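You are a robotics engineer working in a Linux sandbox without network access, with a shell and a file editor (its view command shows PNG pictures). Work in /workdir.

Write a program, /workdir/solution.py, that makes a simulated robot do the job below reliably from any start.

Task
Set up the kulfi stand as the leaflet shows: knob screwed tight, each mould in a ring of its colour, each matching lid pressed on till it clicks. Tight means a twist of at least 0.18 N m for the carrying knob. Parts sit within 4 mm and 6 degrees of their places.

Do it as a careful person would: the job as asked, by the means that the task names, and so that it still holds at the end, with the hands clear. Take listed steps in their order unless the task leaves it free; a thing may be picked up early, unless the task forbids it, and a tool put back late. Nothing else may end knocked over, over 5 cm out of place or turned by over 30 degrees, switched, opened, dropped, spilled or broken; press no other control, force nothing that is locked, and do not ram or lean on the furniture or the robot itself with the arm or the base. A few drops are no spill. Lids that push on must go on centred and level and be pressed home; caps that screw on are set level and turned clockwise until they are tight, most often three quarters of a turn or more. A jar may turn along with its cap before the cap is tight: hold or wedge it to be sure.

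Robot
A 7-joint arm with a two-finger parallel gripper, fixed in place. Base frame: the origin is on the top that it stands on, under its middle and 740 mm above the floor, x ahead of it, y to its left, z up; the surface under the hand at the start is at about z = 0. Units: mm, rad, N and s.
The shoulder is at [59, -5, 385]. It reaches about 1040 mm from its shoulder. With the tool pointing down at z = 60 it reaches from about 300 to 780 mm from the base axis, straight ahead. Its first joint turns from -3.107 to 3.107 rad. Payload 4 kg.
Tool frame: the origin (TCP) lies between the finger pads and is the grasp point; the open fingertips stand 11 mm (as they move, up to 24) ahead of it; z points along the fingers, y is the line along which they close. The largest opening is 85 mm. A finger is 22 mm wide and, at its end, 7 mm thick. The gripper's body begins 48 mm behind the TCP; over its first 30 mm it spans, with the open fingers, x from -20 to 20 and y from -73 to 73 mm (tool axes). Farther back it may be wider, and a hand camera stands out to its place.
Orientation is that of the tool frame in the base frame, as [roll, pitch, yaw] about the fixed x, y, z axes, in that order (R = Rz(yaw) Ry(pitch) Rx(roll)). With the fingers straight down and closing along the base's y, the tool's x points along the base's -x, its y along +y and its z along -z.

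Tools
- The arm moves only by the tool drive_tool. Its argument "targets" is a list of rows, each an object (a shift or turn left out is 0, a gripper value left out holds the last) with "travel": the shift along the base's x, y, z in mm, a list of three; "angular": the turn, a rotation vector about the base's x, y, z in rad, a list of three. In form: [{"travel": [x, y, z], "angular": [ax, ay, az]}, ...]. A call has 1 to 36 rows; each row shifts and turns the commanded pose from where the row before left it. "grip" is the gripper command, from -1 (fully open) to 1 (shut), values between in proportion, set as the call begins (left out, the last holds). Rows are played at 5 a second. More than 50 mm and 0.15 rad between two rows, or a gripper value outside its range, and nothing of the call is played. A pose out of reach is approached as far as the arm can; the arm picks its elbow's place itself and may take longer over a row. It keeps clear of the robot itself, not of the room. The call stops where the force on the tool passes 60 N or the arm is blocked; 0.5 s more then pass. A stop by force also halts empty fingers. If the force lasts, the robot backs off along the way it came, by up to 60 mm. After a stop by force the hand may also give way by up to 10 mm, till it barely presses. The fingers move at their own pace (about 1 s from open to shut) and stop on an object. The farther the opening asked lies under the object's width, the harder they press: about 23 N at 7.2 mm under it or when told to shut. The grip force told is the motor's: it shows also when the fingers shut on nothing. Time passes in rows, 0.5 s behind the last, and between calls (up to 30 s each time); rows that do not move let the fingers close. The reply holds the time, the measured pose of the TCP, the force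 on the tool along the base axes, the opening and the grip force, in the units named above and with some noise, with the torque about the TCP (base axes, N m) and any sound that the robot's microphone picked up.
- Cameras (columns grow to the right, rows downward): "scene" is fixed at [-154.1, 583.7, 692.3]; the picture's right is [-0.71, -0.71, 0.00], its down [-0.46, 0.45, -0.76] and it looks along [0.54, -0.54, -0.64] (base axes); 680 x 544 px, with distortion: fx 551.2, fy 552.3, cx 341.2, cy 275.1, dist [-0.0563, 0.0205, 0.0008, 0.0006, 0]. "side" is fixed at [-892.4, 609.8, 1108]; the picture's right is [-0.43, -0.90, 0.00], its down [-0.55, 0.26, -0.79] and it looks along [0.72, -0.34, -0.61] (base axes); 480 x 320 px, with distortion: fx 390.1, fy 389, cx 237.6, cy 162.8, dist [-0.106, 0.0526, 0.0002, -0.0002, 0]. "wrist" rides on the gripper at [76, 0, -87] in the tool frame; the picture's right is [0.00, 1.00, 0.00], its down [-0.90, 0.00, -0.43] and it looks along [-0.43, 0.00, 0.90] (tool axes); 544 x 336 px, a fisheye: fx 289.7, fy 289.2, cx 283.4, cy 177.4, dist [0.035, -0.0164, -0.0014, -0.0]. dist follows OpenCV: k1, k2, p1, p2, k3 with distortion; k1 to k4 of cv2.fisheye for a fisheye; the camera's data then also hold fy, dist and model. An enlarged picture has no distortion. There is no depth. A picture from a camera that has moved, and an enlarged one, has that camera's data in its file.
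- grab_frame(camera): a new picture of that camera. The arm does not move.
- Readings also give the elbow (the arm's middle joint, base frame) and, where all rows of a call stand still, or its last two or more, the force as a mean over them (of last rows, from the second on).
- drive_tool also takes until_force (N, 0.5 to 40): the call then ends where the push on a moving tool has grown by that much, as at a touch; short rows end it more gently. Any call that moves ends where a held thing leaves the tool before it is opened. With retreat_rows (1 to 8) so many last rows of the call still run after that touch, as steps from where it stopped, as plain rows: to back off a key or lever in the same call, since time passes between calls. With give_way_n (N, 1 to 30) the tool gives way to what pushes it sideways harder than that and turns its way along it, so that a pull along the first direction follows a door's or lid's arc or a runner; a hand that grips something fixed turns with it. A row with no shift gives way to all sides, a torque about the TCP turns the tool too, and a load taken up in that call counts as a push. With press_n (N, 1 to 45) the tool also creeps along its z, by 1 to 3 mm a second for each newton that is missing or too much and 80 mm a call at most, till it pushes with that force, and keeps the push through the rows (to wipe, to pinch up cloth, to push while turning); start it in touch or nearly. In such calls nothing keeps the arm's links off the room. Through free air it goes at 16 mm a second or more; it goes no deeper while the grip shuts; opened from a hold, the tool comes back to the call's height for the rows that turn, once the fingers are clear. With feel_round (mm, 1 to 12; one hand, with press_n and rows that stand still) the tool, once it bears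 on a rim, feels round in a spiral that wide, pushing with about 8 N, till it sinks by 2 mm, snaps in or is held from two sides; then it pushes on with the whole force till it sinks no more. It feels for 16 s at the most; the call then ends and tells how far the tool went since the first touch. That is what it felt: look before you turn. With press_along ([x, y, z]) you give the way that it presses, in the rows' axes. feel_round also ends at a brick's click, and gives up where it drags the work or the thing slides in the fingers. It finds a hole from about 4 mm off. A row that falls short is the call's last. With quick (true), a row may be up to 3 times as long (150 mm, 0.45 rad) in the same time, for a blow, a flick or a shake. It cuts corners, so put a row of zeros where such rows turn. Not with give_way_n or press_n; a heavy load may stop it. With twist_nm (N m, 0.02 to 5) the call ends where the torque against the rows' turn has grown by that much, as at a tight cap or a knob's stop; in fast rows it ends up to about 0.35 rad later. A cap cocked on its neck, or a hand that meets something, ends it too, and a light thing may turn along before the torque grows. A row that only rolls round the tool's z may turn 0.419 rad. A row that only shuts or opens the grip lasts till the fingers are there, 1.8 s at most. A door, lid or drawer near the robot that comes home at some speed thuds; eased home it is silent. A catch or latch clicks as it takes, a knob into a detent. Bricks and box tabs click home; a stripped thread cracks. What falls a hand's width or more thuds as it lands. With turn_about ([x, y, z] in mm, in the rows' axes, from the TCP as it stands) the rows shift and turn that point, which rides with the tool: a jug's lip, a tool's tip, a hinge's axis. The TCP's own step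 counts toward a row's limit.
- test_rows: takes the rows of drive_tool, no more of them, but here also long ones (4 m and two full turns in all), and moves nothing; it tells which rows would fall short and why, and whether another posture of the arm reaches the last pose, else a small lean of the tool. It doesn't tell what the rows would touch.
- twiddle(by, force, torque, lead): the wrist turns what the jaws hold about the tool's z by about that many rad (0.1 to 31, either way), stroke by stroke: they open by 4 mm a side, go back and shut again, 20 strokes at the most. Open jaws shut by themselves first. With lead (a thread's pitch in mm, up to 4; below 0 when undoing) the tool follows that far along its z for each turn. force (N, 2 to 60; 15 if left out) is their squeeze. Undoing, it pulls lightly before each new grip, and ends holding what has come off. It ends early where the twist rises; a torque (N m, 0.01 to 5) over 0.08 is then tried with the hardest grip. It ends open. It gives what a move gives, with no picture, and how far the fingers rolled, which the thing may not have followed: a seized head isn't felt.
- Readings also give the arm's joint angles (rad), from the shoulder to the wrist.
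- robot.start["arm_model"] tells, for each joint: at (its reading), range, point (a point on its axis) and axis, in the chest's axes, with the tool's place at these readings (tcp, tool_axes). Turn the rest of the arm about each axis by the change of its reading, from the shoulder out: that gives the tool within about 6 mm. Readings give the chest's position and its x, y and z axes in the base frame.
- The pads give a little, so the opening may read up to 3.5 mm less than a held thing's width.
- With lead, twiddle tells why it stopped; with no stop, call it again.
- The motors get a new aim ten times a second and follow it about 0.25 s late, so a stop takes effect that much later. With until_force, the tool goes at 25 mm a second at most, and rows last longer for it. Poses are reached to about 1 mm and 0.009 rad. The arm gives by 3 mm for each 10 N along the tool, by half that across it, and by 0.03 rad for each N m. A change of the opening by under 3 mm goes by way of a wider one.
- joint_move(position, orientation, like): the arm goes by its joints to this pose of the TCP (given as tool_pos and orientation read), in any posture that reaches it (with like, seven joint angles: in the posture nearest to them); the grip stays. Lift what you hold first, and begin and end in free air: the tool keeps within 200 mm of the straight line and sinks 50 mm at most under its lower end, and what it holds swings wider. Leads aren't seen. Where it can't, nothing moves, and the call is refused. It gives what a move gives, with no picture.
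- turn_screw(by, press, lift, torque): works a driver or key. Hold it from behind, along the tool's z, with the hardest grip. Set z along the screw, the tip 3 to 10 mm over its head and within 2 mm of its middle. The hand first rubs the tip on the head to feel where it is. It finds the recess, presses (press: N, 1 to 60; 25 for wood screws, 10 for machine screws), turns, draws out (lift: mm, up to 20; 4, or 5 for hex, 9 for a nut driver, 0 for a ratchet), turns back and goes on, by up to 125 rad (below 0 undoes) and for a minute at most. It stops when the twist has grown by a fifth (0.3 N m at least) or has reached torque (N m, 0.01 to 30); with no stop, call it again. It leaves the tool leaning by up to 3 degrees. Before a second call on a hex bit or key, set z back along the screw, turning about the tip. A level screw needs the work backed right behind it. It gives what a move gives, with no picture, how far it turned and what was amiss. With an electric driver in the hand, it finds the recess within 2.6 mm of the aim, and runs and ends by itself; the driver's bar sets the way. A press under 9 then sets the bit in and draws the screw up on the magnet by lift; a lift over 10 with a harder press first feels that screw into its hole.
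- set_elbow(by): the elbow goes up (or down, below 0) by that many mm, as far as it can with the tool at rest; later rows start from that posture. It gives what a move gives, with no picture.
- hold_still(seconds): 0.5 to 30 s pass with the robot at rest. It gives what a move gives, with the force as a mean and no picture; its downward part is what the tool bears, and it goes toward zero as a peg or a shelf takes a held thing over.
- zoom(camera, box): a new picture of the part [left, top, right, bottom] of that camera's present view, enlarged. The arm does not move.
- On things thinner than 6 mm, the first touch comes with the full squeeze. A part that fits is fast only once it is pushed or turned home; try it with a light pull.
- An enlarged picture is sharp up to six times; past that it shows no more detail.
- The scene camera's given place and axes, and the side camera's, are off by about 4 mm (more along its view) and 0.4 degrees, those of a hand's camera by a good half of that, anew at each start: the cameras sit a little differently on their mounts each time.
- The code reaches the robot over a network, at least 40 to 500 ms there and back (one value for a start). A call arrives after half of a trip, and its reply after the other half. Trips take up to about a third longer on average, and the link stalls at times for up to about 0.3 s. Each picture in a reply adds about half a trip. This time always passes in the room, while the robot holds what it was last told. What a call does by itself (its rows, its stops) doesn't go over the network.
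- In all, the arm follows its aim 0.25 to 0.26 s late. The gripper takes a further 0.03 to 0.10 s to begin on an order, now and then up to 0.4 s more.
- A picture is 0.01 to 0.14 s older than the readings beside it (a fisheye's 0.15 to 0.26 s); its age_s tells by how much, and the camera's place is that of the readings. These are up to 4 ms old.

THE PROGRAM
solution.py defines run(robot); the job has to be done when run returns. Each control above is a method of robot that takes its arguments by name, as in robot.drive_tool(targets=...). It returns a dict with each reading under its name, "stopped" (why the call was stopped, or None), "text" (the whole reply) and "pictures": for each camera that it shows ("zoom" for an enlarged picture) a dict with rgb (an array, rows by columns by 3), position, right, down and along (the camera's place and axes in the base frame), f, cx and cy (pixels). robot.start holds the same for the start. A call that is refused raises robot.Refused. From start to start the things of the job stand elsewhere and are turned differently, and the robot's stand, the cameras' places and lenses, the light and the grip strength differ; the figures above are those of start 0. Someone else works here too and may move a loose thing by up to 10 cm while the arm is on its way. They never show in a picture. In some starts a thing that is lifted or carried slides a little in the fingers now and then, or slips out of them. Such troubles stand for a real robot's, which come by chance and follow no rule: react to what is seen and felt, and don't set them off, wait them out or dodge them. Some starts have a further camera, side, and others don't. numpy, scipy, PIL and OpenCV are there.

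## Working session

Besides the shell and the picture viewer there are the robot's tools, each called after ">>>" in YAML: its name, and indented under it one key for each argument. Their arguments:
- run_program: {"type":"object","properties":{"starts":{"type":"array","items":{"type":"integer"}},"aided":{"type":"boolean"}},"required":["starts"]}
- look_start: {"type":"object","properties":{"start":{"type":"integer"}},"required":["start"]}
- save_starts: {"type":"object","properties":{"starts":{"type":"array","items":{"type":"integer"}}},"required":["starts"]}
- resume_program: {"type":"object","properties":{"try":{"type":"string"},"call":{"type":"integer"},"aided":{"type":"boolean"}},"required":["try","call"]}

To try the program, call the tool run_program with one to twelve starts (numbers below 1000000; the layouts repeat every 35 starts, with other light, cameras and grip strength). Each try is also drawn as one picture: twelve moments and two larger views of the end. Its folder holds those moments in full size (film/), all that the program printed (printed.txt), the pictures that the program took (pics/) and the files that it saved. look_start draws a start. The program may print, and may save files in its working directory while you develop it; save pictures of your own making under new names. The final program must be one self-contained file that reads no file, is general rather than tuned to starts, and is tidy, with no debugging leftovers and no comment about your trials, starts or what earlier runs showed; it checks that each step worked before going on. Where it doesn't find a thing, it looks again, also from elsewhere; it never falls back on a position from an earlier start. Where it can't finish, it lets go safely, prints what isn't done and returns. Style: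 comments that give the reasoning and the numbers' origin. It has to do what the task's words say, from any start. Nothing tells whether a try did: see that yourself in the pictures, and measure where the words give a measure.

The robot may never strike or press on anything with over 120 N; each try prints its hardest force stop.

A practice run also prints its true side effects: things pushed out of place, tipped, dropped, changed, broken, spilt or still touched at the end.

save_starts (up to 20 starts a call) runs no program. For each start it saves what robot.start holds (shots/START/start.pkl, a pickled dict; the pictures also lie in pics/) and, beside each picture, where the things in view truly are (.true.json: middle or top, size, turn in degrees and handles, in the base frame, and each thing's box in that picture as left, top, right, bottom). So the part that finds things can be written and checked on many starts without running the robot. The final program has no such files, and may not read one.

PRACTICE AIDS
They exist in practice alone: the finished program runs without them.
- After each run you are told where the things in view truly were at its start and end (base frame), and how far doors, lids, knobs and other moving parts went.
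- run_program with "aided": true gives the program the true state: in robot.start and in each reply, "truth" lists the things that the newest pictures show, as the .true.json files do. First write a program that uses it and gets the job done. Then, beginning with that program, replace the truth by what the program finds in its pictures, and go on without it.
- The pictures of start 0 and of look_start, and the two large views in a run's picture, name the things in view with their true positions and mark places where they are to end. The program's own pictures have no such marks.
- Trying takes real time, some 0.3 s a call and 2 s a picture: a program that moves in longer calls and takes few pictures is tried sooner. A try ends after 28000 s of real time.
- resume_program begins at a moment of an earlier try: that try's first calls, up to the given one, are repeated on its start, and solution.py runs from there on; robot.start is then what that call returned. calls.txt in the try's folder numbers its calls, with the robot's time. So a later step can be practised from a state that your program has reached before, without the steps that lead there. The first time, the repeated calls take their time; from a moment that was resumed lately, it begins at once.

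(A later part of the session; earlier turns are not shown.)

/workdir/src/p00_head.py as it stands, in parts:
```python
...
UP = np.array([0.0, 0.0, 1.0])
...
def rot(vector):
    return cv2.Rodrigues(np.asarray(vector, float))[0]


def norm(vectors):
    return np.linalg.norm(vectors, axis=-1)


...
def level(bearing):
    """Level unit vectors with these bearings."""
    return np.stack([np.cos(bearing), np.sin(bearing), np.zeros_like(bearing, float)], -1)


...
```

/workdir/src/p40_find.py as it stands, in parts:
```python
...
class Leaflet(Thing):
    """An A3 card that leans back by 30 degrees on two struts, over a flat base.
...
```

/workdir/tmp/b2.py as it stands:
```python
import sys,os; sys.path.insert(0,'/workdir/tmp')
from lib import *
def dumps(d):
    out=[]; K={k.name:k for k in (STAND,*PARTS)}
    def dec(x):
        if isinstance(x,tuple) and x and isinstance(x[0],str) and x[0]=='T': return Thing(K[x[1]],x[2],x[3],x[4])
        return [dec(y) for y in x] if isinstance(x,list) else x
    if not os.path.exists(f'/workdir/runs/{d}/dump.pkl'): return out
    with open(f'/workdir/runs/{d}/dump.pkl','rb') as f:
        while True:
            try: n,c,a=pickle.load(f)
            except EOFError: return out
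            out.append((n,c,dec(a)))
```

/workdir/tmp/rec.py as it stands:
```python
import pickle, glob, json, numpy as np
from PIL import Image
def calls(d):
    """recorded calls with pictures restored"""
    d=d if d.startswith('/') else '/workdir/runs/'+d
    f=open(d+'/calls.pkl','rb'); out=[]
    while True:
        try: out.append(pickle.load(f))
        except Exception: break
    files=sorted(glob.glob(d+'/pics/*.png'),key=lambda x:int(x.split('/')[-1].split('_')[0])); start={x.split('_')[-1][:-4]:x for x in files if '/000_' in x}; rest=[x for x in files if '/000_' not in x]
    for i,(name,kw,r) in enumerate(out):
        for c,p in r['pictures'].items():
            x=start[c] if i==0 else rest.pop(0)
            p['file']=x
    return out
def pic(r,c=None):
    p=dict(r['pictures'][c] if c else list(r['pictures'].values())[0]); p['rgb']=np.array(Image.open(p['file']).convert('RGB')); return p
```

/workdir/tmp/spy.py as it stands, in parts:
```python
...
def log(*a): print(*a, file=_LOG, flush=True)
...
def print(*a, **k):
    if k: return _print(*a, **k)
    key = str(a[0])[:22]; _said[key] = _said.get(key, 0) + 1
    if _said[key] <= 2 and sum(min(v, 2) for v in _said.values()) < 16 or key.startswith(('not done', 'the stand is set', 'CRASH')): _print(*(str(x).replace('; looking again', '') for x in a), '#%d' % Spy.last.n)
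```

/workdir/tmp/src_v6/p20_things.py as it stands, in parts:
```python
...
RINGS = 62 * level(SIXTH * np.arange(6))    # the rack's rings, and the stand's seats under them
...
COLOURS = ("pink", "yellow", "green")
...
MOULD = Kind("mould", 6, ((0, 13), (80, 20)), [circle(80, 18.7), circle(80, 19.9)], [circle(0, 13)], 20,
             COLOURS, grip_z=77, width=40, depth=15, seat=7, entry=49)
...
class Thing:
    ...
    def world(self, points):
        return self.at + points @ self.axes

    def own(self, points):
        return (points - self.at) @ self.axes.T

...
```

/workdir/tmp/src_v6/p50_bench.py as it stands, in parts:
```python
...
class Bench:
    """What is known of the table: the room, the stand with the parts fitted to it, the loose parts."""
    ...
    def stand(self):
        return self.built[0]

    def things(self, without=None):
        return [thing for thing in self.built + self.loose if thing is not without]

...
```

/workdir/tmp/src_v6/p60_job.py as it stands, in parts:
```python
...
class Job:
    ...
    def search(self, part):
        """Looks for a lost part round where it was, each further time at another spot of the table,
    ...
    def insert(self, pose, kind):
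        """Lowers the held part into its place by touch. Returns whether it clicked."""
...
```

```bash
cd /workdir; cat src/p50_bench.py; sed -n 1,167p src/p20_things.py
```

```text
# ---------------------------------------------------------------- the bench, and ways through it

# The hand behind its fingers, in the tool frame, as measured in the scene camera's pictures:
# palm, body and wrist, the plug at the back, the camera, and the housing above the camera.
BODY = np.concatenate([block((-20, 20), (-38, 38), (-85, -48)),
                       *(circle(z, 40 if z > -200 else 48)[::6, 0] for z in range(-85, -341, -30)),
                       block((-56, -35), (-18, 18), (-115, -75)), block((62, 99), (-18, 18), (-114, -77)),
                       block((35, 79), (-46, 46), (-170, -120))])
COMPASS = level(np.radians(np.arange(0, 360, 15)))
HEADINGS = np.radians(np.arange(-150, 151, 7.5))    # tried from the bearing of the arm
TILTS = sorted(0.12 * np.arange(-6, 10), key=abs)    # beyond these, camera or plug meet the table
BANKS = (0, -0.3, 0.3, -0.45, 0.45)


def hand_points(opening, held=None):
    """Points on the surface of the hand and of what it holds, in the tool frame."""
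    corners = finger(opening)
    loops = np.concatenate([corners, (corners + np.roll(corners, 1, 1)) / 2], 1)
    points = np.linspace(loops[:-1], loops[1:], 3, endpoint=False).reshape(-1, 3)
    load = [held.world(held.edges(CAMERA)[0][::3])] if held else []
    return np.concatenate([points, points * [1, -1, 1], BODY, *load])


def in_hand(thing, tcp, axes):
    """A thing in the frame of the tool that shuts on it, which squares and centres it between the fingers."""
    thing = replace(thing, at=(thing.at - tcp) @ axes.T, axes=thing.axes @ axes.T)
    gripped = thing.world(UP * thing.kind.grip_z)
    return thing.moved(-gripped * [0, 1, 0], np.cross(thing.axes[2], thing.axes[2] * [1, 0, 1]), gripped)


def upright_tilt(axis):
    """The hand's tilt at which a thing with this axis, in the tool frame, is upright."""
    return np.arctan2(axis[..., 0], -axis[..., 2])


def slant_cost(tilt, bank):
    """A strong tilt may flip the wrist over, and lets a part swing in the fingers. Banked fingers
    tip the part as they shut, so they are the last resort."""
    return 10 * abs(tilt) + 25 * tilt ** 2 + 30 * (abs(bank) + (bank != 0))


def grips(thing, tilt=0.0, bank=0.0):
    """Poses that hold a thing with this tilt and close square to its axis. If it leans, the hand
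    leans the same way, so that less tilt is needed to bring it upright."""
    kind, ahead = thing.kind, bearing(thing.at - SHOULDER)
    along = wrap(bearing(thing.axes[2]) - ahead + np.array([0, np.pi]))
    poses = poses_at(thing.at, ahead + np.r_[HEADINGS, along], tilt)
    axis = tool_axes(poses) @ thing.axes[2]
    square, needed = np.abs(axis[:, 1]) < 0.1, np.abs(upright_tilt(axis))
    poses = poses[square & (needed < needed[square].min() + 0.3)]
    poses[:, 5] = bank
    tip = thing.world(UP * kind.grip_z) + kind.depth * tool_axes(poses)[:, 2]
    # The fingertips' lower corners stay 2.5 mm over the table, or over the rack's spokes.
    corner = 11 * abs(np.sin(tilt)) + (kind.width / 2 + 16) * abs(np.sin(bank))
    tip[:, 2] = np.maximum(tip[:, 2], (thing.at[2] + 9 if kind is RACK else 2.5) + corner)
    poses[:, :3] = tip - fingertip(kind.width) * tool_axes(poses)[:, 2]
    return poses


def placings(held, goal, headings=None, lean=0):
    """Poses that bring the held thing to the goal's place, upright or else leaning toward the hand's
    camera; the rack fits at every sixth of a turn."""
    tilt, ahead = upright_tilt(held.axes[2]) - lean, bearing(goal.at - SHOULDER)
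    headings = ahead + HEADINGS if headings is None else np.array(headings)
    if held.kind is RACK:
        turned = bearing(held.axes[0] @ tool_axes(poses_at(goal.at, 0, tilt)))
        headings = np.unique((headings + wrap(goal.turn - turned - headings, SIXTH)).round(5))
    poses = poses_at(goal.at, headings, tilt)
    poses[:, :3] -= held.at @ tool_axes(poses)
    return poses


def pokes(point, tilts):
    """Poses that put the lowest edge of the shut fingertips at a point."""
    poses = poses_at(point, bearing(point - SHOULDER) + HEADINGS[::2, None], tilts).reshape(-1, 6)
    x, _, z = tool_axes(poses).transpose(1, 0, 2)
    poses[:, :3] += 11 * np.sign(poses[:, 4:5]) * x - fingertip(0) * z
    return poses


def carried(held, tcp, axes):
    """A held thing in the base frame."""
    return replace(held, at=tcp + held.at @ axes, axes=held.axes @ axes)


class Bench:
    """What is known of the table: the room, the stand with the parts fitted to it, the loose parts."""

    def __init__(self, leaflet, stand):
        self.leaflet, self.walls = leaflet, []
        self.built, self.loose = [stand], []
        self.failed = []    # poses from which a step went wrong
        self.random = np.random.default_rng(0)

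    @property
    def stand(self):
        return self.built[0]

    def things(self, without=None):
        return [thing for thing in self.built + self.loose if thing is not without]

    def room_distance(self, points):
        """From the leaflet and the walls, less the 5 mm by which their places may be off."""
        walls = (np.maximum(far - points @ normal, points[..., 2] - top) for normal, far, top in self.walls)
        return np.min([self.leaflet.distance(points), *walls], 0) - 5

    def clearance(self, poses, points, without=None):
        """For each pose, the least gap round these tool points and the forearm."""
        world = poses[:, None, :3] + points @ tool_axes(poses)
        gaps = np.minimum(self.room_distance(world), robot_distance(world) - 5)
        gaps = np.minimum(gaps, np.where(world[..., 2] < 1.5, 0, np.inf))
        for thing in self.things(without):
            near = (np.abs(world - thing.middle) < max(thing.kind.radius, thing.kind.height / 2) + 30).all(-1)
            gaps[near] = np.minimum(gaps[near], thing.distance(world[near]))
        forearm = np.linspace(*posture(poses)[:2], 6, axis=1)
        return np.minimum(gaps.min(1), self.room_distance(forearm).min(1) - 50)

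    def best(self, poses, opening, heading, without=None):
        """The best of these poses to come down to from above, with its merit (-inf if none will do):
        room round the hand counts most, then room in the joints, then little tilt and little turning."""
        slack = np.minimum(posture(poses)[2], posture(raised(poses, 100))[2])
        poses, slack = poses[slack > 0], slack[slack > 0]
        if not len(poses):
            return -np.inf, None
        gap = np.min([self.clearance(raised(poses, z), hand_points(opening), without) for z in (0, 25, 70)], 0)
        merit = np.where(gap > 1, 8 * np.log(np.clip(gap, 1, 16)), -np.inf) + 15 * np.minimum(slack, 0.35) \
            - slant_cost(poses[:, 4], poses[:, 5]) - 0.7 * np.abs(poses[:, 3] - heading)
        for pose in self.failed:
            merit -= 12 * np.exp(-norm((poses - pose) / [60, 60, 60, 0.5, 0.2, 0.2]) ** 2)
        return merit.max(), poses[merit.argmax()]

    def is_clear(self, path, points, tight, room):
        """Whether the legs are in reach and keep this much room; near the two ends, `tight` will do."""
        poses = np.concatenate([np.linspace(a, b, int(norm((b - a) * SWEEP) / 18) + 2)
                                for a, b in zip(path, path[1:])])
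        slack = posture(poses)[2]
        if slack.min() < min(0, slack[0] - 0.02):
            return False
        aside = norm(np.delete((poses[:, None] - poses[[0, -1]]) * SWEEP, 2, -1))
        return (self.clearance(poses, points) >= np.minimum((tight + aside / 6).min(1), room)).all()

    def route(self, start, goal, points):
        """The shortest clear way: straight, or up, across and down, perhaps round by a point drawn at random."""
        over = np.array([self.clearance(raised(np.array([start, goal]), z), points) for z in range(0, 121, 8)])
        tight = np.maximum(over.min(0) - 1.5, np.minimum(over[0] - 1.5, 1))    # never tighter than at the ends
        paths = [[start, goal]]
        for k in range(600):
            height = max(start[2], goal[2]) + min(k // 6 * 12, self.random.uniform(0, 220))
            shares = self.random.uniform(0, 1, 2) if k % 2 else (1, 1)    # far out, an end cannot rise much
            ends = [raised(pose, share * (height - pose[2])) for pose, share in zip((start, goal), shares)]
            via = ends[0] + (ends[1] - ends[0]) * np.repeat(self.random.uniform([0.2, 0], [0.8, 1]), 3)
            via[:2] += self.random.normal(0, 80, 2)
            paths.append([start, ends[0], *([via] if k % 3 else []), ends[1], goal])
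        paths.sort(key=lambda path: norm(np.diff(path, axis=0) * [1, 1, 1, 200, 200, 200]).sum() + 30 * len(path))
        for room, path in product((14, 5), paths):    # rows cut their corners by some mm
            if self.is_clear(path, points, tight, room):
                return [pose for before, pose in zip(path, path[1:]) if norm(pose - before) > 1e-6]
        raise Trouble("there is no clear way")

    def way_out(self, start, points):
        """From under the robot's base plate: a short level step after which there is room to rise."""
        def room(aside):
            poses = np.r_[np.linspace(start, aside, 7)[1:], np.linspace(aside, raised(aside, 100), 11)]
            return min(self.clearance(poses, points).min(), 10) - norm(aside - start) / 50
        return max((shifted(start, far * way) for far in range(20, 181, 20) for way in COMPASS), key=room)

    def push(self, part, heading):
        """The two poses between which the shut fingertips push a part 45 mm to where it has most room."""
        body, options = part.world(part.edges(1e4 * UP)[0]), [(-np.inf, None)]
        for way in COMPASS:
            swept = body + np.linspace(0, 45, 6)[:, None, None] * way
            room = np.min([self.room_distance(swept), robot_distance(swept),
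                           *(thing.distance(swept) for thing in self.things(part))], (0, 2))
            # They come down behind it and meet it after about 10 mm; they stay low, so as not to tip it.
            behind = part.middle - np.arange(120)[:, None] * way
            tip = behind[np.argmax(part.distance(behind) > 19)]
            tip[2] = part.lowest + min(0.6 * (part.middle[2] - part.lowest), 9)
            poses = pokes(tip, (0, -0.5, 0.5))
            free = [self.clearance(shifted(poses, far * way), hand_points(0), part) > 1 for far in (18, 36, 55)]
            merit, pose = self.best(poses[np.all(free, 0) & (posture(shifted(poses, 55 * way))[2] > 0)], 0, heading)
            if pose is not None and room.min() > min(room[0], 4) - 3:
                options.append((merit + min(room[-1], 30), [pose, shifted(pose, 55 * way)]))
        return best_of(options)[1]

# ---------------------------------------------------------------- the kit
# Sizes were measured in close pictures. A thing's own frame has its origin in the middle of its
# underside and z along its axis.

def circle(z, radius, middle=0.0):
    """Edge points about 3 mm apart, each with its tangent."""
    out = level(np.linspace(0, 2 * np.pi, int(np.clip(2 * radius, 24, 120)), endpoint=False))
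    return np.stack([middle + radius * out + z * UP, np.cross(UP, out)], 1)


def line(start, end):
    """Edge points about 4 mm apart, each with its tangent."""
    points = np.linspace(start, end, int(norm(end - start) / 4) + 2)[1:-1]
    return np.stack([points, 0 * points + unit(end - start)], 1)


RINGS = 62 * level(SIXTH * np.arange(6))    # the rack's rings, and the stand's seats under them
SEAT_TOP = 11


def rings(z, *radii):
    return [circle(z, radius, middle) for middle in RINGS for radius in radii]


COLOURS = ("pink", "yellow", "green")


@dataclass(frozen=True, eq=False, repr=False)
class Kind:
    name: str
    count: int
    outline: tuple        # (z, radius) up the round body
    face: list            # the level edges that show from above, all at one height
    edges: list           # further edges, which have others close beside them
    radius: float         # of the room that it takes
    colours: tuple = ("",)
    grip_z: float = 0     # the height at which the pads hold it,
    width: float = 0      # its width there,
    depth: float = 0      # and how far the fingertips reach beyond
    seat: float = 0       # the height of its underside when it is put on the stand,
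    entry: float = 0      # and where it can first touch on the way there
    release: float = 8    # how much wider the fingers open to let it go

    @property
    def height(self):
        return self.outline[-1][0]

    @property
    def lying(self):
        """How far its axis leans when it lies on its foot's edge and its widest part."""
        z, radius = max(self.outline, key=lambda point: point[1])
        return np.pi / 2 - np.arctan2(radius - self.outline[0][1], z)


STAND = Kind("stand", 1, ((7, 6.5), (72, 6.5), (74, 4), (87, 3.5)),
             [circle(7, 85.1)], rings(SEAT_TOP, 15.85) + [circle(87, 3.1)], 85)
SPACER = Kind("spacer", 1, ((0, 12), (36, 12)), [circle(36, 11.85), circle(36, 8.2)], [circle(0, 11.5)], 12,
              ("white",), grip_z=28, width=24, depth=10, seat=7, entry=87)
RACK = Kind("rack", 1, ((6, 13), (30, 13)), rings(6, 24.85, 18.8), [circle(30, 12.95)], 87,
            grip_z=20, width=26, depth=9, seat=43, entry=87)
KNOB = Kind("knob", 1, ((0, 11), (14, 11), (22, 8), (34, 8), (41, 15), (53, 15), (57, 12)),
            [circle(53, 14.95)], [circle(57, 11.55), circle(41, 15), circle(0, 10.8)], 15,
            ("black",), grip_z=47, width=30, depth=10, seat=80, entry=87)
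MOULD = Kind("mould", 6, ((0, 13), (80, 20)), [circle(80, 18.7), circle(80, 19.9)], [circle(0, 13)], 20,
             COLOURS, grip_z=77, width=40, depth=15, seat=7, entry=49)
LID = Kind("lid", 6, ((0, 23), (12, 23), (13, 22)), [circle(12.7, 22.35)], [circle(0, 22.9), circle(0, 20.4)], 23,
           COLOURS, grip_z=7, width=46, depth=4.3, seat=77, entry=87, release=5)    # lids are only 16 mm apart
PARTS = (SPACER, RACK, KNOB, MOULD, LID)    # in the leaflet's order


# The robot's own base plate (a box: middle, half sizes) and its foot, column and mast (posts:
# middle of the lower end, radius, height), as measured in the pictures.
PLATE = np.array([10, 32, 68]), np.array([110, 183, 13])
POSTS = ((0, 0, 0), 135, 55), ((60, 0, 80), 60, 370), ((-40, 160, 80), 40, 820)


def signed_distance(beyond):
    """From a body, given how far a point is beyond each of its pairs of faces; below 0 inside."""
    return norm(np.maximum(beyond, 0)) + np.minimum(beyond.max(-1), 0)


def cylinder_distance(points, radius, height):
    return signed_distance(np.stack([norm(points[..., :2]) - radius,
                                     np.abs(points[..., 2] - height / 2) - height / 2], -1))


def robot_distance(points):
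    return np.min([signed_distance(np.abs(points - PLATE[0]) - PLATE[1]),
                   *(cylinder_distance(points - foot, radius, height) for foot, radius, height in POSTS)], 0)


@dataclass(eq=False)
class Thing:
    kind: Kind
    at: np.ndarray
    axes: np.ndarray = field(default_factory=lambda: np.eye(3))    # its x, y and z, as rows
    colour: str = ""

    def __str__(self):
        return f"{self.colour} {self.kind.name}".strip()

    def world(self, points):
        return self.at + points @ self.axes

    def own(self, points):
        return (points - self.at) @ self.axes.T

    @property
    def middle(self):
        return self.world(UP * self.kind.height / 2)

    @property
    def turn(self):
        return bearing(self.axes[0])

    @property
    def lowest(self):
        z, radius = np.transpose(self.kind.outline)
        return self.at[2] + np.min(z * self.axes[2, 2] - radius * norm(self.axes[2, :2]))

    @property
    def standing(self):
        """Whether it is upright on the table."""
        return self.axes[2, 2] > 0.99 and abs(self.at[2]) < 3.5

    def leaning(self, lean, toward, middle):
        """A copy with its middle there and its top leaning toward this bearing."""
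        axes = rot(lean * level(toward + np.pi / 2)).T
        return replace(self, at=middle - axes[2] * self.kind.height / 2, axes=axes)

    def moved(self, shift, turn=(0, 0, 0), about=None):
        """A copy, turned (by default about its origin) and shifted."""
        about, matrix = self.at if about is None else about, rot(turn).T
        return replace(self, at=about + shift + (self.at - about) @ matrix, axes=self.axes @ matrix)

    def edges(self, eye, fine=True):
        """Edge points and tangents in its own frame: the circles, and the flanks as seen from `eye`."""
        eye, found = self.own(eye), self.kind.face + (self.kind.edges if fine or self.axes[2, 2] < 0.9 else [])
        for (z0, r0), (z1, r1) in zip(self.kind.outline, self.kind.outline[1:]):
            # A line of sight grazes a cone where its normal is square to that line.
            cosine = (r0 + (r1 - r0) * (eye[2] - z0) / (z1 - z0)) / (norm(eye[:2]) + 1e-6)
            if z1 - z0 > 10 and abs(cosine) < 0.95:
                for side in (-1, 1):
                    out = level(bearing(eye) + side * np.arccos(cosine))
                    found = found + [line(r0 * out + z0 * UP, r1 * out + z1 * UP)]
        return np.concatenate(found).transpose(1, 0, 2)

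    def hides(self, points, eye):
        """Which points lie behind its body, taken a little smaller so as not to hide its own edges."""
        z, radius = np.transpose(self.kind.outline)
        points, half = self.own(points), UP * self.kind.height / 2
        sight = unit(self.own(eye) - points)
        along = ((half - points) * sight).sum(1)[:, None] + np.linspace(-1, 1, 24) * np.hypot(half[2], radius.max())
        probes = points[:, None] + sight[:, None] * along[..., None]
        room = np.interp(probes[..., 2], np.clip(z, z[0] + 1, z[-1] - 1), radius - 0.7, 0, 0)
        return ((norm(probes[..., :2]) < room) & (along > 0)).any(1)

    def distance(self, points):
        """From its surface; a stand or a rack counts as a disc round its body."""
        points, kind = self.own(points), self.kind
        body = cylinder_distance(points, np.interp(points[..., 2], *np.transpose(kind.outline)), kind.height)
        return np.minimum(body, cylinder_distance(points, kind.radius, 8)) if kind in (STAND, RACK) else body

    def corners(self):
        return self.world(np.concatenate([circle(*point)[::3, 0] for point in self.kind.outline]))
```

```bash
cd /workdir; cat tmp/spy.py; cat tmp/a6.py | head -40; cat tmp/a29.py | head -30; cat build.sh
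```

```text
# ======== dev only
import pickle as _pickle
np.set_printoptions(precision=2, suppress=True, linewidth=200)
DROP = {}
_LOG = open('log.txt', 'w')
def log(*a): print(*a, file=_LOG, flush=True)
_SKIP = ('stopped','text','time','tool_pos','orientation','force','wrist_torque','opening','finger_force','joint angles','elbow',"joints allow a turn about the tool's z of",'chest position','chest axes','truth','pictures','arm_model','mean force')
class Spy:
    def __init__(s, robot):
        s.robot, s.start, s.Refused, s.n = robot, robot.start, robot.Refused, 0; Spy.last = s
        s.out = open('calls.pkl', 'wb'); s.truth = robot.start.get('truth'); s.keep('start', {}, robot.start)
    def keep(s, name, kw, r):
        q = dict(r); q['pictures'] = {c: {k: v for k, v in p.items() if k != 'rgb'} for c, p in (r.get('pictures') or {}).items()}
        _pickle.dump((name, kw, q), s.out); s.out.flush()
    busy, armed, dropped = False, None, 0
    rng = np.random.default_rng()
    def inject(s, kw):
        job = s.job
        if s.busy: return
        if not job.held: s.armed = None; return
        if 'until_force' in kw or 'twist_nm' in kw or len(kw['targets']) < 7 or 'press_n' in kw: return
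        if s.armed is None: s.armed = s.rng.random() < DROP.get(job.held.kind.name, 0) and s.dropped < 7
        if not s.armed: return
        s.busy, s.armed = True, False; s.dropped += 1
        k = int(s.rng.integers(1, len(kw['targets']) - 1))
        r = s.drive_tool(targets=kw['targets'][:k])
        y = Rotation.from_euler('xyz', r['orientation']).as_matrix()[:, 1]
        if r['tool_pos'][2] - job.held.kind.height > 40:
            tilt = s.rng.uniform(-0.3, 0.5 if job.held.kind is not LID else 1.2) * (job.held.kind is not RACK)
            s.drive_tool(targets=[{'angular': (y * tilt / 9).tolist()}] * 9)
        s.drive_tool(targets=[{}], grip=1 - 2 * (r['opening'] + 14) / 85)
        s.drive_tool(targets=[{}] * 5)
        r = dict(s.drive_tool(targets=[{}], grip=1.0)); r['stopped'] = 'INJECTED DROP of ' + str(job.held) + ' at ' + str(r['tool_pos'])
        s.busy = False
        return r
    def __getattr__(s, name):
        def call(**kw):
            if name == 'drive_tool' and DROP and (r := s.inject(kw)): return r
            r = getattr(s.robot, name)(**kw); s.n += 1; s.keep(name, kw, r)
            if r.get('truth'): s.truth = r['truth']
            o = {k: v for k, v in kw.items() if k != 'targets'}
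            if 'targets' in kw: o['n'] = len(kw['targets']); o['d'] = np.round(np.sum([t.get('travel',[0,0,0]) for t in kw['targets']], 0), 1).tolist()
            if 'tool_pos' in r and name not in ('zoom', 'grab_frame'):
                log(f'#{s.n}', name, o, 't', r['time'], r['tool_pos'], 'F', r['force'], 'Mz', r['wrist_torque'][2], 'w', r['opening'], 'q', np.round(r['joint angles'], 1), r['stopped'] or '', {k: v for k, v in r.items() if k not in _SKIP and k not in str(r['stopped'])} or '')
            else: log(f'#{s.n}', name, o, r['text'][:200] if name == 'test_rows' else '')
            return r
        return call

_NAME={'kulfi stand':'stand','spacer tube':'spacer','ring rack':'rack','carrying knob':'knob','kulfi mould':'mould','mould lid':'lid'}
def truth(job, thing, full=False):
    T=[t for t in (job.robot.truth or []) if _NAME.get(t['name'])==thing.kind.name]
    if not T: return None
    t=min(T,key=lambda t:norm(t['centre']-thing.middle)); e=np.round(thing.middle-t['centre'],1).tolist()
    if thing.kind.name in('stand','rack'): e.append(round(float(np.degrees(wrap(thing.turn-np.radians(t['yaw']),SIXTH))),1))
    return (e,{k:v for k,v in t.items() if k not in('name','size','box')}) if full else e
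def dump(name, *a):
    def enc(x):
        if isinstance(x, Thing): return ('T', x.kind.name, x.at, x.axes, x.colour)
        return [enc(y) for y in x] if isinstance(x, list) else x
    with open('dump.pkl', 'ab') as f: _pickle.dump((name, Spy.last.n, [enc(x) for x in a]), f)
def report(job):
    job.robot.truth=job.robot.start.get('truth'); log('   errors',[(str(t),truth(job,t) and truth(job,t)[:2]) for t in job.bench.things()])

_run = run
def run(robot):
    import traceback
    try: _run(robot)
    except Exception as e:
        log(traceback.format_exc()); tb = traceback.extract_tb(e.__traceback__)
        print('CRASH', repr(e)[:200], [(f.name, f.lineno) for f in tb[-4:]])

_print, _said = print, {}
def print(*a, **k):
    if k: return _print(*a, **k)
    key = str(a[0])[:22]; _said[key] = _said.get(key, 0) + 1
    if _said[key] <= 2 and sum(min(v, 2) for v in _said.values()) < 16 or key.startswith(('not done', 'the stand is set', 'CRASH')): _print(*(str(x).replace('; looking again', '') for x in a), '#%d' % Spy.last.n)
import sys; sys.path.insert(0,'/workdir/tmp')
from lib import *
def bench_of(d,T):
    L=open(f'/workdir/runs/{d}/log.txt').read()
    m=re.search(r'^leaflet \[(.*?)\] (\S+)',L,re.M)
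    leaf=Leaflet(Leaflet.KIND,np.array(m[1].split(),float),rot(np.radians(float(m[2]))*UP).T)
    th=things(T); b=Bench(leaf,th[0]); b.loose=th[1:]
    m=re.search(r'^found \d+ \d+ (.*)',L,re.M); b.walls=[(level(np.radians(w[0])),w[1],w[2] if len(w)>2 else 9999) for w in eval(m[1])]
    return b
if __name__=='__main__':
    d='026_start10'; C=calls(d); b=bench_of(d,C[0][2]['truth'])
    rack=[t for t in b.loose if t.kind is RACK][0]; b.loose.remove(rack)
    for dy in (0,-10,-25):
      for h in (1.55,0.5):
        r=rack.moved([0,dy,0]); pose=np.array([-8.9,264.9+dy,34,h,-0.12]); held=in_hand(r,pose[:3],tool_axes(pose))
        t=time.time()
        try: print(np.array(b.route(raised(pose,18),np.array([216,186,138,1.54,-.12]),hand_points(26,held))).round(1).tolist())
        except Trouble as e: print(e)
        print(time.time()-t)
import sys,os; sys.path.insert(0,'/workdir/tmp')
from a6 import *
class FakeArm: pose=np.array([400,0,200,0,0.,0])
def job_of(b):
    j=Job.__new__(Job); j.bench=b; j.arm=FakeArm(); j.ring_colours=[]; return j
if __name__=='__main__':
 for d in sys.argv[1:]:
  V,T=setup(d); b=bench_of(d,T); mount=np.load(f'mountc_{d}.npy'); W,_=views(d,('wrist',),np.zeros(6)); W=W[:12]
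  t0=time.time(); L=find_leaflet(Plan(W[:9],(-400,-1000),(1200,1000),4))
  for v in W: v.remount(mount)
  L1,s1=fit_standing(W,L,(6,4,2.5))
  for v in W: v.blank(L.corners())
  L2,s2=fit_standing(W,L,(6,4,2.5))
  print(d,*['%s %.2f |'%(b.leaflet.own(l.at)[:2],np.degrees(l.turn-b.leaflet.turn)) for l in (L,L1,L2)],'%.2f %.2f'%(s1,s2))
  if d.endswith('19'):
    b.leaflet=L2; sp=[t for t in b.loose if t.kind is SPACER][0]; sp.colour='white'; print(L2.own(sp.at)); m,p=job_of(b).best_grip(sp); print(m,p)
    if p is not None: print([b.clearance(raised(p,z)[None],hand_points(42),sp) for z in (0,25,70,100)], posture(p)[2])
#!/bin/bash
# build.sh dev ['{"mould":.5}'] | final
cd /workdir
if [ "$1" = final ]; then cat src/p*.py | grep -v '  # dev$' > solution.py; else cat src/p*.py tmp/spy.py | sed "s/^DROP = {}/DROP = ${2:-{\}}/" > solution.py; fi
python3 -m py_compile solution.py && wc -l solution.py
```

```bash
cd /workdir; cat src/p00_head.py src/p10_arm.py src/p30_view.py
```

```text
"""Sets up the kulfi stand: spacer, ring rack, knob, six moulds, six lids, in the leaflet's order.

Everything is found with the hand's camera, by pulling edge models of the parts onto the pictures.
Each part is looked at just before it is gripped, again in the hand just before it is put in,
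and once more when it has been let go. Units: mm, rad, N; base frame unless said otherwise.
"""
from contextlib import suppress
from dataclasses import dataclass, field, replace
from itertools import islice, product

import cv2
import numpy as np
from scipy.spatial.transform import Rotation

UP = np.array([0.0, 0.0, 1.0])
SIXTH = np.pi / 3


class Trouble(Exception):
    """A step did not work."""


def rot(vector):
    return cv2.Rodrigues(np.asarray(vector, float))[0]


def norm(vectors):
    return np.linalg.norm(vectors, axis=-1)


def unit(vectors):
    return vectors / (norm(vectors)[..., None] + 1e-12)


def level(bearing):
    """Level unit vectors with these bearings."""
    return np.stack([np.cos(bearing), np.sin(bearing), np.zeros_like(bearing, float)], -1)


def bearing(vectors):
    return np.arctan2(vectors[..., 1], vectors[..., 0])


def wrap(angle, period=2 * np.pi):
    return (angle + period / 2) % period - period / 2


def block(*ranges):
    """27 points that span a box."""
    return np.stack(np.meshgrid(*(np.linspace(low, high, 3) for low, high in ranges)), -1).reshape(-1, 3)


def best_of(options):
    """Of tuples that begin with a score, the one with the highest."""
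    return max(options, key=lambda option: option[0])


def shifted(pose, by):
    """The pose or point, moved by this vector."""
    return pose + np.pad(by, (0, np.shape(pose)[-1] - 3))


def raised(pose, by):
    """The pose or point, `by` mm higher."""
    return shifted(pose, by * UP)


# ---------------------------------------------------------------- the arm
# A pose is [x, y, z, heading, tilt, bank]: the TCP, the bearing of the hand's camera from it, the
# turn about the fingers' closing line (above 0 the camera rises), and the slope of that line.

SHOULDER = np.array([60.0, 0.0, 385.0])            # on the first joint's axis
UPPER_ARM, FOREARM, WRIST = 421.0, 314.5, 309.5    # between the joints of the arm's model
CAMERA = np.array([76.0, 0.0, -87.0])              # in the tool frame, with right, down and along
CAMERA_AXES = np.array([[0, 1, 0], [-0.903, 0, -0.43], [-0.43, 0, 0.903]])
OPEN = 85.0
SWEEP = np.array([1, 1, 1, 110, 250, 250])         # how far a change of pose moves the hand's far ends


def poses_at(points, heading, tilt=0.0, bank=0.0):
    return np.stack(np.broadcast_arrays(*np.moveaxis(points, -1, 0), heading, tilt, bank), -1).astype(float)


def tool_axes(poses):
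    """The tool's x, y and z, as rows."""
    out, tilt, bank = level(poses[..., 3]), poses[..., 4, None], poses[..., 5, None]
    up = UP * np.cos(bank) + np.cross(out, UP) * np.sin(bank)
    return np.stack([out * np.cos(tilt) + up * np.sin(tilt), np.cross(out, up),
                     out * np.sin(tilt) - up * np.cos(tilt)], -2)


def fingertip(opening):
    """How far the fingertips stand ahead of the TCP: they swing on links of 57.5 mm."""
    return np.sqrt(57.5 ** 2 - (opening / 2 - 5.5) ** 2) - 33


def finger(opening):
    """Sections through a finger from tip to palm, each as its four corners in the tool frame.
    The tip is 22 by 7 mm; the rest was measured in pictures of the hand."""
    tip, y = fingertip(opening), opening / 2
    sections = [(tip, y, y + 7, 11), (tip - 6, y, y + 13, 11), (tip - 30, y, y + 18, 11),
                (tip - 42, y, y + 32, 20), (-65, 0, 62 + 0.16 * opening, 20), (-90, 0, 60, 20)]
    return np.array([[(-x, inner, z), (-x, outer, z), (x, outer, z), (x, inner, z)]
                     for z, inner, outer, x in sections])


def posture(poses):
    """The arm with its elbow up: elbow, wrist, and how far (rad) its joints are from their ends."""
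    axes = tool_axes(poses)
    wrist = poses[..., :3] - WRIST * axes[..., 2, :]
    span, way = norm(wrist - SHOULDER), unit(wrist - SHOULDER)
    side = unit(np.cross(UP, way))
    bend = np.arccos(np.clip((span ** 2 - UPPER_ARM ** 2 - FOREARM ** 2) / (2 * UPPER_ARM * FOREARM), -1, 1))
    rise = np.arctan2(FOREARM * np.sin(bend), UPPER_ARM + FOREARM * np.cos(bend))[..., None]
    elbow = SHOULDER + UPPER_ARM * (way * np.cos(rise) + np.cross(way, side) * np.sin(rise))
    spin = poses[..., 3] - bearing(wrist - SHOULDER)
    # The elbow ends at 2.53 and is slow when nearly straight; the last joint ends at 3.05, but
    # drifts by some tenths as the elbow swings.
    return elbow, wrist, np.min([4 * (2.52 - bend), bend - 0.4, 2.75 - np.abs(spin)], axis=0)


class Arm:
    """Moves start from the measured pose, so a call that ends early cannot mislead the next."""

    def __init__(self, robot):
        self.robot, self.state = robot, robot.start
        self.asked = OPEN    # the opening last asked for
        self.sounds = ""

    @property
    def tcp(self):
        return np.array(self.state["tool_pos"], float)

    @property
    def axes(self):
        return Rotation.from_euler("xyz", self.state["orientation"]).as_matrix().T

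    @property
    def pose(self):
        _, y, z = self.axes
        heading = np.arctan2(y[0], -y[1])
        near = bearing(self.tcp - SHOULDER) + sum(self.state["joint angles"][4::2])
        tilt = np.arctan2(z @ level(heading), z @ np.cross(level(heading), y))
        return poses_at(self.tcp, near + wrap(heading - near), tilt, -np.arcsin(y[2]))

    def drive(self, rows, **options):
        """Plays rows of [shift, turn]. Returns why it stopped, or None."""
        self.state = self.robot.drive_tool(
            targets=[{"travel": row[:3], "angular": row[3:]} for row in np.array(rows, float).tolist()],
            **options)
        self.sounds += str(self.state.get("heard", ""))
        for key in self.state:
            if key.startswith("out of reach") or "leant on" in key:
                raise Trouble(key)
        return self.state["stopped"]

    def rows(self, path):
        """Rows along straight legs; a leg begins and ends at half pace to keep its corners."""
        poses = [self.pose]
        for goal in path:
            start = poses[-1]
            change = goal - start
            count = max(norm(change[:3]) / 46, norm(change[3:]) / 0.135)    # a row: 50 mm, 0.15 rad
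            pace = np.ones(1) if count < 0.5 else np.r_[0.5, np.ones(int(np.ceil(count - 1))), 0.5]
            poses += list(start + change * (np.cumsum(pace) / pace.sum())[:, None])
        poses = np.array(poses)
        axes = tool_axes(poses)
        turns = Rotation.from_matrix(axes[1:].transpose(0, 2, 1) @ axes[:-1]).as_rotvec()
        return np.hstack([np.diff(poses[:, :3], axis=0), turns])

    def follow(self, path, **options):
        """Goes through free air; any stop is trouble. It ends with two still rows, since a picture
        is up to 0.26 s older than the camera's place that comes with it."""
        rows = np.vstack([self.rows(path), np.zeros((2, 6))])
        for part in np.array_split(rows, -(-len(rows) // 36)):
            if self.drive(part, **options):
                raise Trouble(self.state["stopped"])

    def shift(self, by, step=25, **options):
        count = max(1, int(np.ceil(norm(by) / step)))
        return self.drive([np.r_[by / count, 0, 0, 0]] * count, **options)

    def roll(self, by):
        """Turns the upright tool about its own axis, for which a row may be 0.419 rad."""
        count = int(abs(by) / 0.35) + 1
        if self.drive([np.r_[0, 0, 0, -self.axes[2] * by / count]] * count):
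            raise Trouble(self.state["stopped"])

    def settle(self, pose, point=np.zeros(3), within=0.5):
        """Takes out the 1 to 3 mm that the joints' friction leaves, at a point in the tool frame."""
        goal = pose[:3] + point @ tool_axes(pose)
        for _ in range(5):
            error = goal - self.tcp - point @ self.axes
            if norm(error * [1, 1, 0.4]) < within:
                return
            if self.shift(0.7 * error):
                raise Trouble(self.state["stopped"])

    def grip(self, opening):
        self.asked = opening
        self.drive([np.zeros(6)], grip=float(np.clip(1 - 2 * opening / OPEN, -1, 1)))

    def raise_elbow(self):
        """The elbow swings aside as the hand turns; the checks for reach and room assume it up."""
        if self.state["elbow"][2] < posture(self.pose)[0][2] - 60 or abs(self.state["joint angles"][2]) > 1.1:
            self.state = self.robot.set_elbow(by=300)

    @property
    def twisted(self):
        """Whether the shoulder or the wrist has flipped over, which leaves little room to turn."""
        joints = self.state["joint angles"]
        return abs(joints[2]) > 1.1 or (abs(joints[4]) > 1.6 and joints[5] < -0.2)

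# ---------------------------------------------------------------- pictures

EDGE = 0.008    # the least slope, in log colour per pixel, that stands out from the wood's grain
MOUNT_ERROR = (3, 3, 3, 0.005, 0.005, 0.005)    # how far the hand's camera may sit off its given place


class View:
    """A picture with its camera model. `mount` corrects the camera's given place: a shift and a
    turn, both in the camera's own axes. `hand` is (TCP, tool axes, opening) for the hand's camera."""

    def __init__(self, picture, mount=np.zeros(6), hand=None):
        self.given = (np.array(picture["position"], float),
                      np.array([picture[k] for k in ("right", "down", "along")], float))
        self.f = np.array([picture["f"], picture.get("fy", picture["f"])])
        self.c = np.array([picture["cx"], picture["cy"]])
        self.model, self.dist, self.hand = picture.get("model"), picture.get("dist"), hand
        self.remount(mount)
        # Logarithms make an edge as strong in shade as in light; the offset tames dark grain.
        # Brightness counts half, since shadows and grain change little else.
        log = cv2.GaussianBlur(np.log(picture["rgb"].astype(np.float32) + 14), (0, 0), 0.6)
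        self.image = log - log.mean(-1, keepdims=True) / 2
        self.size = np.array(log.shape[1::-1])
        self.table = np.ones(log.shape[:2], np.uint8)    # where the table is in sight
        if hand:
            for side in (1, -1):
                sections = hand[0] + finger(hand[2]) * [1.1, side, 1] @ hand[1]
                for pair in zip(sections[:-1], sections[1:]):
                    self.blank(np.concatenate(pair))
        self.table = cv2.erode(self.table, np.ones((7, 7), np.uint8), borderValue=0)
        self.clear = self.table.copy()                   # where the fingers hide nothing
        self.blank(PLATE[0] + PLATE[1] * block(*[(-1, 1)] * 3))
        for foot, radius, height in POSTS:
            self.blank(np.concatenate([circle(z, radius, foot)[::8, 0] for z in (0, height)]))

    def blank(self, corners):
        """Marks the convex body with these corners as hiding the table."""
        points = np.linspace(corners[:, None], corners[None], 12).reshape(-1, 3)
        points = points[(points - self.eye) @ self.axes[2] > 10]
        if len(points):
            cv2.fillConvexPoly(self.table, cv2.convexHull(self.project(points).astype(np.int32)), 0)

    def remount(self, mount):
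        position, axes = self.given
        self.eye = position + mount[:3] @ axes
        self.axes = rot(mount[3:]).T @ axes

    def project(self, points):
        x, y, z = np.moveaxis((points - self.eye) @ self.axes.T, -1, 0)
        if self.model == "fisheye":
            r = np.hypot(x, y) + 1e-9
            angle = np.minimum(np.arctan2(r, z), 1.5)
            gain = angle * np.polyval([*self.dist[::-1], 1], angle ** 2) / r
        else:
            gain = 1 / np.maximum(z, 1e-3)    # an enlarged picture has no distortion
        return np.clip(np.stack([x * gain, y * gain], -1) * self.f + self.c, -1e4, 1e4)

    def sample(self, pixels, image=None):
        grid = pixels.astype(np.float32)
        out = cv2.remap(self.image if image is None else image, grid if grid.ndim == 3 else grid[None],
                        None, cv2.INTER_LINEAR)
        return out if grid.ndim == 3 else out[0]

    def sees(self, points, things=()):
        """Which points are in the picture, and behind neither the fingers nor these things.
        What hides the table is taken to hide only low points."""
        pixels = self.project(points)
        seen = np.where(points[:, 2] < 50, self.sample(pixels, self.table), self.sample(pixels, self.clear)) > 0
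        for thing in things:
            aside = norm(np.cross(unit(points - self.eye), thing.middle - self.eye))
            near = seen & (aside < 50)
            if near.any():
                seen[near] = ~thing.hides(points[near], self.eye)
        return seen

    def match(self, points, tangents, sided, reach):
        """Looks for an edge up to `reach` mm across each model point; where `sided`, for one that is
        brighter on its right. Returns the pixels found, the normals, the edges' slopes and the pixels per mm."""
        pixels = self.project(points)
        along = unit(self.project(points + 0.2 * tangents) - pixels)
        normal = np.stack([-along[:, 1], along[:, 0]], -1)
        scale = self.f[0] / norm(points - self.eye)
        span = np.maximum(reach * scale, 1.5)
        n = int(np.clip(np.ceil(span.max() * 1.5), 4, 40))
        steps = np.linspace(-1, 1, 2 * n + 1)
        line = pixels[:, None] + normal[:, None] * (span[:, None] * steps)[..., None]
        # Colour difference across the edge, averaged over three places along it.
        slope = sum(self.sample(line + (0.75 * normal + s * along)[:, None])
                    - self.sample(line + (s * along - 0.75 * normal)[:, None]) for s in (-1.2, 0, 1.2))
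        slope = np.sqrt((slope ** 2).mean(-1)) / 4.5 * ~(sided[:, None] & (slope.sum(-1) < 0))
        peak = np.zeros_like(slope)
        peak[:, 1:-1] = (slope[:, 1:-1] >= slope[:, :-2]) & (slope[:, 1:-1] > slope[:, 2:])
        # The square root and the bell let a near, weaker edge win over a far, stronger one.
        best = np.clip((peak * np.sqrt(slope) * np.exp(-steps ** 2)).argmax(1), 1, 2 * n - 1)
        row = np.arange(len(points))
        a, b, c = (slope[row, best + k] for k in (-1, 0, 1))
        between = np.clip((a - c) / np.minimum(2 * (a - 2 * b + c), -1e-9), -0.5, 0.5)
        found = pixels + normal * (span * (best + between - n) / n)[:, None]
        return found, normal, b * peak[row, best], scale


def fit(views, build, prior, reaches, others=(), remount=False):
    """Pulls the edges of the things `build(values)` onto the pictures' edges, from values of 0.

    `prior` is how large each value is expected to be, `reaches` how far (mm) to look for edges,
    from coarse to fine; `others` may hide edges. With `remount` the last six values are the camera's mount.
    Returns the values and the share of the edge points in sight that lie on an edge."""
    prior = np.array(prior, float)
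    values, share = np.zeros(len(prior)), 0.0

    def misfits(values, matches):
        things, out = build(values), []
        for view, points, keep, found, normal, scale in matches:
            if remount:
                view.remount(values[-6:])
            points = np.concatenate([thing.world(own) for thing, own in zip(things, points)])[keep]
            out.append(((view.project(points) - found) * normal).sum(1) / scale)
        return np.concatenate(out)

    rounds = [reach for reach in reaches for _ in range(4)]
    while rounds:
        reach = rounds.pop(0)
        things, matches, slopes = build(values), [], []
        for view in views:
            if remount:
                view.remount(values[-6:])
            own, tangents = zip(*(thing.edges(view.eye, fine=reach < 2.5) for thing in things))
            points = np.concatenate([thing.world(p) for thing, p in zip(things, own)])
            tangents = np.concatenate([t @ thing.axes for thing, t in zip(things, tangents)])
            # A seat has three edges within 3 mm; the one modelled lies between its dark wall and its bright top.
            sided = np.concatenate([(thing.kind is STAND) & (p[:, 2] == SEAT_TOP) for thing, p in zip(things, own)])
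            keep = view.sees(points, [*things, *others])
            if keep.sum() >= 12:
                found, normal, slope, scale = view.match(points[keep], tangents[keep], sided[keep], reach)
                matches.append((view, own, keep, found, normal, scale))
                slopes.append(slope)
        if not matches:
            return values, 0.0
        slope = np.concatenate(slopes)
        # An edge is placed to about half a pixel, and the models hold to about a quarter mm.
        noise = np.hypot(0.5 / np.concatenate([match[-1] for match in matches]), 0.25)
        misfit = misfits(values, matches)
        jacobian = np.stack([(misfits(values + 1e-3 * step, matches) - misfit) / 1e-3
                             for step in np.diag(prior)], 1)
        move = np.zeros(len(values))
        for _ in range(4):
            left = (misfit + jacobian @ move) / np.hypot(noise, 0.3 * reach)
            weight = np.clip(slope / EDGE - 0.5, 0, 1) / (1 + left ** 2) ** 2
            weighted = jacobian.T * (weight / noise ** 2 / 4)    # neighbours share their errors
            move = -np.linalg.solve(weighted @ jacobian + np.eye(len(values)),
                                    weighted @ misfit + values / prior)
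        values = values + move * prior
        if np.abs(jacobian @ move).mean() < 0.04 * reach:    # settled: on to the next reach
            rounds = [r for r in rounds if r < reach]
        share = np.mean((slope > EDGE) & (np.abs(misfit + jacobian @ move) < 1.5 * noise))
    return values, share


def fit_standing(views, thing, reaches, others=()):
    """Fits where a thing stands and how it is turned."""
    def build(v):
        return [thing.moved([v[0], v[1], 0], v[2] * UP)]
    values, share = fit(views, build, [2 * reaches[0], 2 * reaches[0], 0.1], reaches, others)
    return build(values)[0], share


def fit_free(views, thing, reaches, others=()):
    """Fits a thing that may lie anyhow."""
    def build(v):
        return [thing.moved(v[:3], v[3:], thing.middle)]
    values, share = fit(views, build, [reaches[0]] * 3 + [0.25] * 3, reaches, others)
    return build(values)[0], share


def fit_held(view, thing):
    """Fits a thing in the fingers. It may have slid, swung or spun there, but mostly has not."""
    pivot, axes = thing.world(UP * thing.kind.grip_z), view.hand[1]

    def attempt(slid=0, swung=0, spun=0, reaches=(6, 3, 1.5, 1, 0.7)):
        def build(v):
            return [thing.moved(v[:3] - slid * UP, (v[3:] + [0, swung, spun]) @ axes, pivot)]
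        # One picture shows distance poorly, so the height is held to the value tried.
        prior = [reaches[0] / 1.5] * 2 + [0.15 + 0.7 * (slid != 0), 0.015, 0.08, 0.08]
        values, share = fit([view], build, prior, reaches)
        return share - 0.1 * (slid != 0) - 0.1 * abs(swung) - 0.005 * reaches[0], build(values)[0], share

    starts = list(product((0, 3, 6, 9, 13, -4, -8), (0, -0.15, 0.15, -0.35, 0.35)))
    best = best_of([attempt(reaches=(3, 1.5, 1, 0.7)), *(attempt(*start) for start in starts)])
    if thing.kind is RACK and best[2] < 0.65:    # a step of 0.06 rad moves its rings by under their width
        best = best_of(attempt(*start, spun) for start in starts for spun in 0.06 * np.arange(-4, 5))
    return best[1:]
```

```bash
cd /workdir/tmp; cat > c1.py <<'EOF'
# rebuilds the job as it was at a search, without loading pictures
import sys; sys.path.insert(0,'/workdir/tmp')
from b2 import *
from a29 import job_of
def state_at(d,n):
    L=open(f'/workdir/runs/{d}/log.txt').read(); D={c:a for _,c,a in dumps(d)}; part,spot,others,places=D[n]
    m=re.search(r'^leaflet \[(.*?)\] (\S+)',L,re.M); leaf=Leaflet(Leaflet.KIND,np.array(m[1].split(),float),rot(np.radians(float(m[2]))*UP).T)
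    st=others[0]; b=Bench(leaf,st); b.built=[t for t in others if norm((t.at-st.at)[:2])<75 and (t is st or t.at[2]>3)]; b.loose=[t for t in others if t not in b.built]
    m=re.search(r'^found \d+ \d+ (.*)',L,re.M); b.walls=[(level(np.radians(w[0])),w[1],w[2]) for w in eval(m[1])]
    m=re.search(r'calibrate \[(.*?)\] \[(.*?)\] (0\.[789]|1)',L); mount=np.r_[np.array(m[1].split(),float)[3:],np.array(m[2].split(),float)/1000]
    rc=['']*6; R=st.world(RINGS)
    for t in [t for t in b.built if t.kind is MOULD]+[p for p in places if p.kind is MOULD]:
        k=np.argmin(norm((R-t.at)[:,:2])); rc[k]=rc[(k+3)%6]=t.colour
    if rc.count('')==2: rc=[c or [x for x in COLOURS if x not in rc][0] for c in rc]
    homes=[t.at for t in things(calls(d)[0][2]['truth'])]
    return dict(bench=b,part=part,mount=mount,rc=rc,homes=homes)
if __name__=='__main__':
  for d,n in (('033_start31',346),('033_start20',277),('033_start12',191),('033_start12',352),('033_start7',182)):
    s=state_at(d,n); b=s['bench']; print(d,n,str(s['part']),s['rc'],'stand',b.stand.at,[ (str(t),b.stand.own(t.at).round().tolist()) for t in b.built[3:]])
  print([c for _,c,a in dumps('033_start3')])
EOF
python3 c1.py; cd ..; for s in 31 20 12 3 7; do echo == $s; grep -n "INJECTED" runs/033_start$s/log.txt | sed 's/.*INJECTED/INJ/' | cut -c1-80; grep -n "^search" runs/033_start$s/log.txt | wc -l; done
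```

```text
033_start31 346 green mould ['yellow', 'pink', 'green', 'yellow', 'pink', 'green'] stand [466.55 -48.77   0.  ] [('black knob', [0.0, 0.0, 73.0]), ('green mould', [31.0, -54.0, 7.0]), ('yellow mould', [-62.0, 0.0, 7.0]), ('pink mould', [31.0, 54.0, 7.0]), ('yellow mould', [62.0, -0.0, 7.0]), ('pink mould', [-31.0, -54.0, 7.0])]
033_start20 277 yellow mould ['pink', 'green', 'yellow', 'pink', 'green', 'yellow'] stand [491.82 -86.01   0.  ] [('black knob', [0.0, 0.0, 73.0]), ('green mould', [-31.0, -54.0, 7.0]), ('yellow mould', [-31.0, 54.0, 7.0]), ('green mould', [31.0, 54.0, 7.0]), ('pink mould', [62.0, 0.0, 7.0])]
033_start12 191 green mould ['pink', 'green', 'yellow', 'pink', 'green', 'yellow'] stand [464.59 295.63   0.  ] [('black knob', [0.0, 0.0, 73.0]), ('yellow mould', [-31.0, 54.0, 7.0])]
033_start12 352 green mould ['pink', 'green', 'yellow', 'pink', 'green', 'yellow'] stand [464.55 295.81   0.  ] [('black knob', [0.0, 0.0, 73.0]), ('yellow mould', [-31.0, 54.0, 7.0]), ('pink mould', [62.0, 0.0, 7.0]), ('green mould', [-31.0, -54.0, 7.0]), ('yellow mould', [31.0, -54.0, 7.0]), ('pink mould', [-62.0, -0.0, 7.0])]
033_start7 182 black knob ['', '', '', '', '', ''] stand [431.49 -84.5    0.  ] []
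[64, 194, 218, 245, 270, 310, 336, 362, 532, 581, 596, 622, 648, 675, 719, 745, 771, 797, 824, 850, 877, 903, 928, 943, 970, 997, 1023, 1049, 1075, 1099, 1114, 1140, 1167, 1193, 1219, 1245, 1270, 1291, 1306, 1322]
== 31
INJ DROP of white spacer at [659.6, -64.5, 98.5]
INJ DROP of yellow mould at [595.4, -136.0, 138.8]
INJ DROP of green mould at [480.9, -15.4, 228.9]
42
== 20
INJ DROP of rack at [384.6, 119.5, 82.2]
INJ DROP of yellow mould at [508.0, -144.7, 211.1]
40
== 12
INJ DROP of green mould at [420.8, 300.9, 194.8]
INJ DROP of yellow mould at [635.8, 311.3, 159.6]
INJ DROP of yellow mould at [532.3, 141.3, 112.2]
30
== 3
INJ DROP of rack at [343.9, 121.6, 90.6]
INJ DROP of green mould at [361.7, -212.5, 157.4]
INJ DROP of green mould at [472.6, -120.0, 106.4]
INJ DROP of green mould at [338.4, -301.7, 106.2]
INJ DROP of yellow mould at [453.9, -66.6, 146.0]
INJ DROP of yellow mould at [399.0, -89.2, 182.2]
INJ DROP of pink lid at [322.7, -152.4, 174.0]
40
== 7
INJ DROP of white spacer at [430.9, -85.4, 146.1]
INJ DROP of black knob at [303.6, -194.8, 114.4]
INJ DROP of black knob at [330.7, 76.2, 56.4]
INJ DROP of black knob at [432.0, -82.5, 163.6]
26
```

```bash
cd /workdir; for s in 31 20 12 3 7; do echo == $s; ls runs/033_start$s/film | tail -2; done; sed -n 1,40p tmp/b6.py; python3 - <<'EOF'
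import sys; sys.path.insert(0,'/workdir/tmp')
from rec import calls
import re
for d,n in (('033_start31',346),('033_start20',277),('033_start12',191),('033_start3',362),('033_start7',182)):
    L=open(f'/workdir/runs/{d}/log.txt').read()
    z=[int(x) for x in re.findall(r'^#(\d+) (?:zoom|grab_frame)',L,re.M) if int(x)>n-12][:9]; print(d,z)
EOF
```

```text
== 31
10_2709s.png
11_2919s.png
== 20
10_1992s.png
11_2384s.png
== 12
10_1288s.png
11_1589s.png
== 3
10_2648s.png
11_2815s.png
== 7
10_1316s.png
11_1476s.png
import sys; sys.path.insert(0,'/workdir/tmp')
from b2 import *
from PIL import Image
rows=[]
for a in sys.argv[1:]:
    d,n=a.split(':'); C=calls(d); Z=[i for i in range(int(n),len(C)) if C[i][0]=='zoom'][:3]; row=[]
    for i in Z:
        im=pic(C[i][2])['rgb']; im=np.clip(im*(150/np.percentile(im,70)),0,255).astype(np.uint8); s=330/max(im.shape[:2]); im=cv2.resize(im,None,fx=s,fy=s,interpolation=cv2.INTER_AREA)
        im=np.pad(im,((0,330-im.shape[0]),(0,330-im.shape[1]),(0,0))); cv2.putText(im,f'{d[4:]} {i}',(4,14),0,.5,(0,255,255)); row.append(im)
    rows.append(np.hstack(row))
Image.fromarray(np.vstack(rows)).save('/workdir/tmp/v.png')
033_start31 [342, 344, 346, 348, 350, 352, 354, 356, 358]
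033_start20 [273, 275, 277, 279, 281, 283, 285, 287, 289]
033_start12 [187, 189, 191, 193, 195, 198, 201, 209, 215]
033_start3 [358, 360, 362, 364, 366, 368, 376, 384, 387]
033_start7 [178, 180, 182, 184, 186, 188, 193, 195, 197]
```

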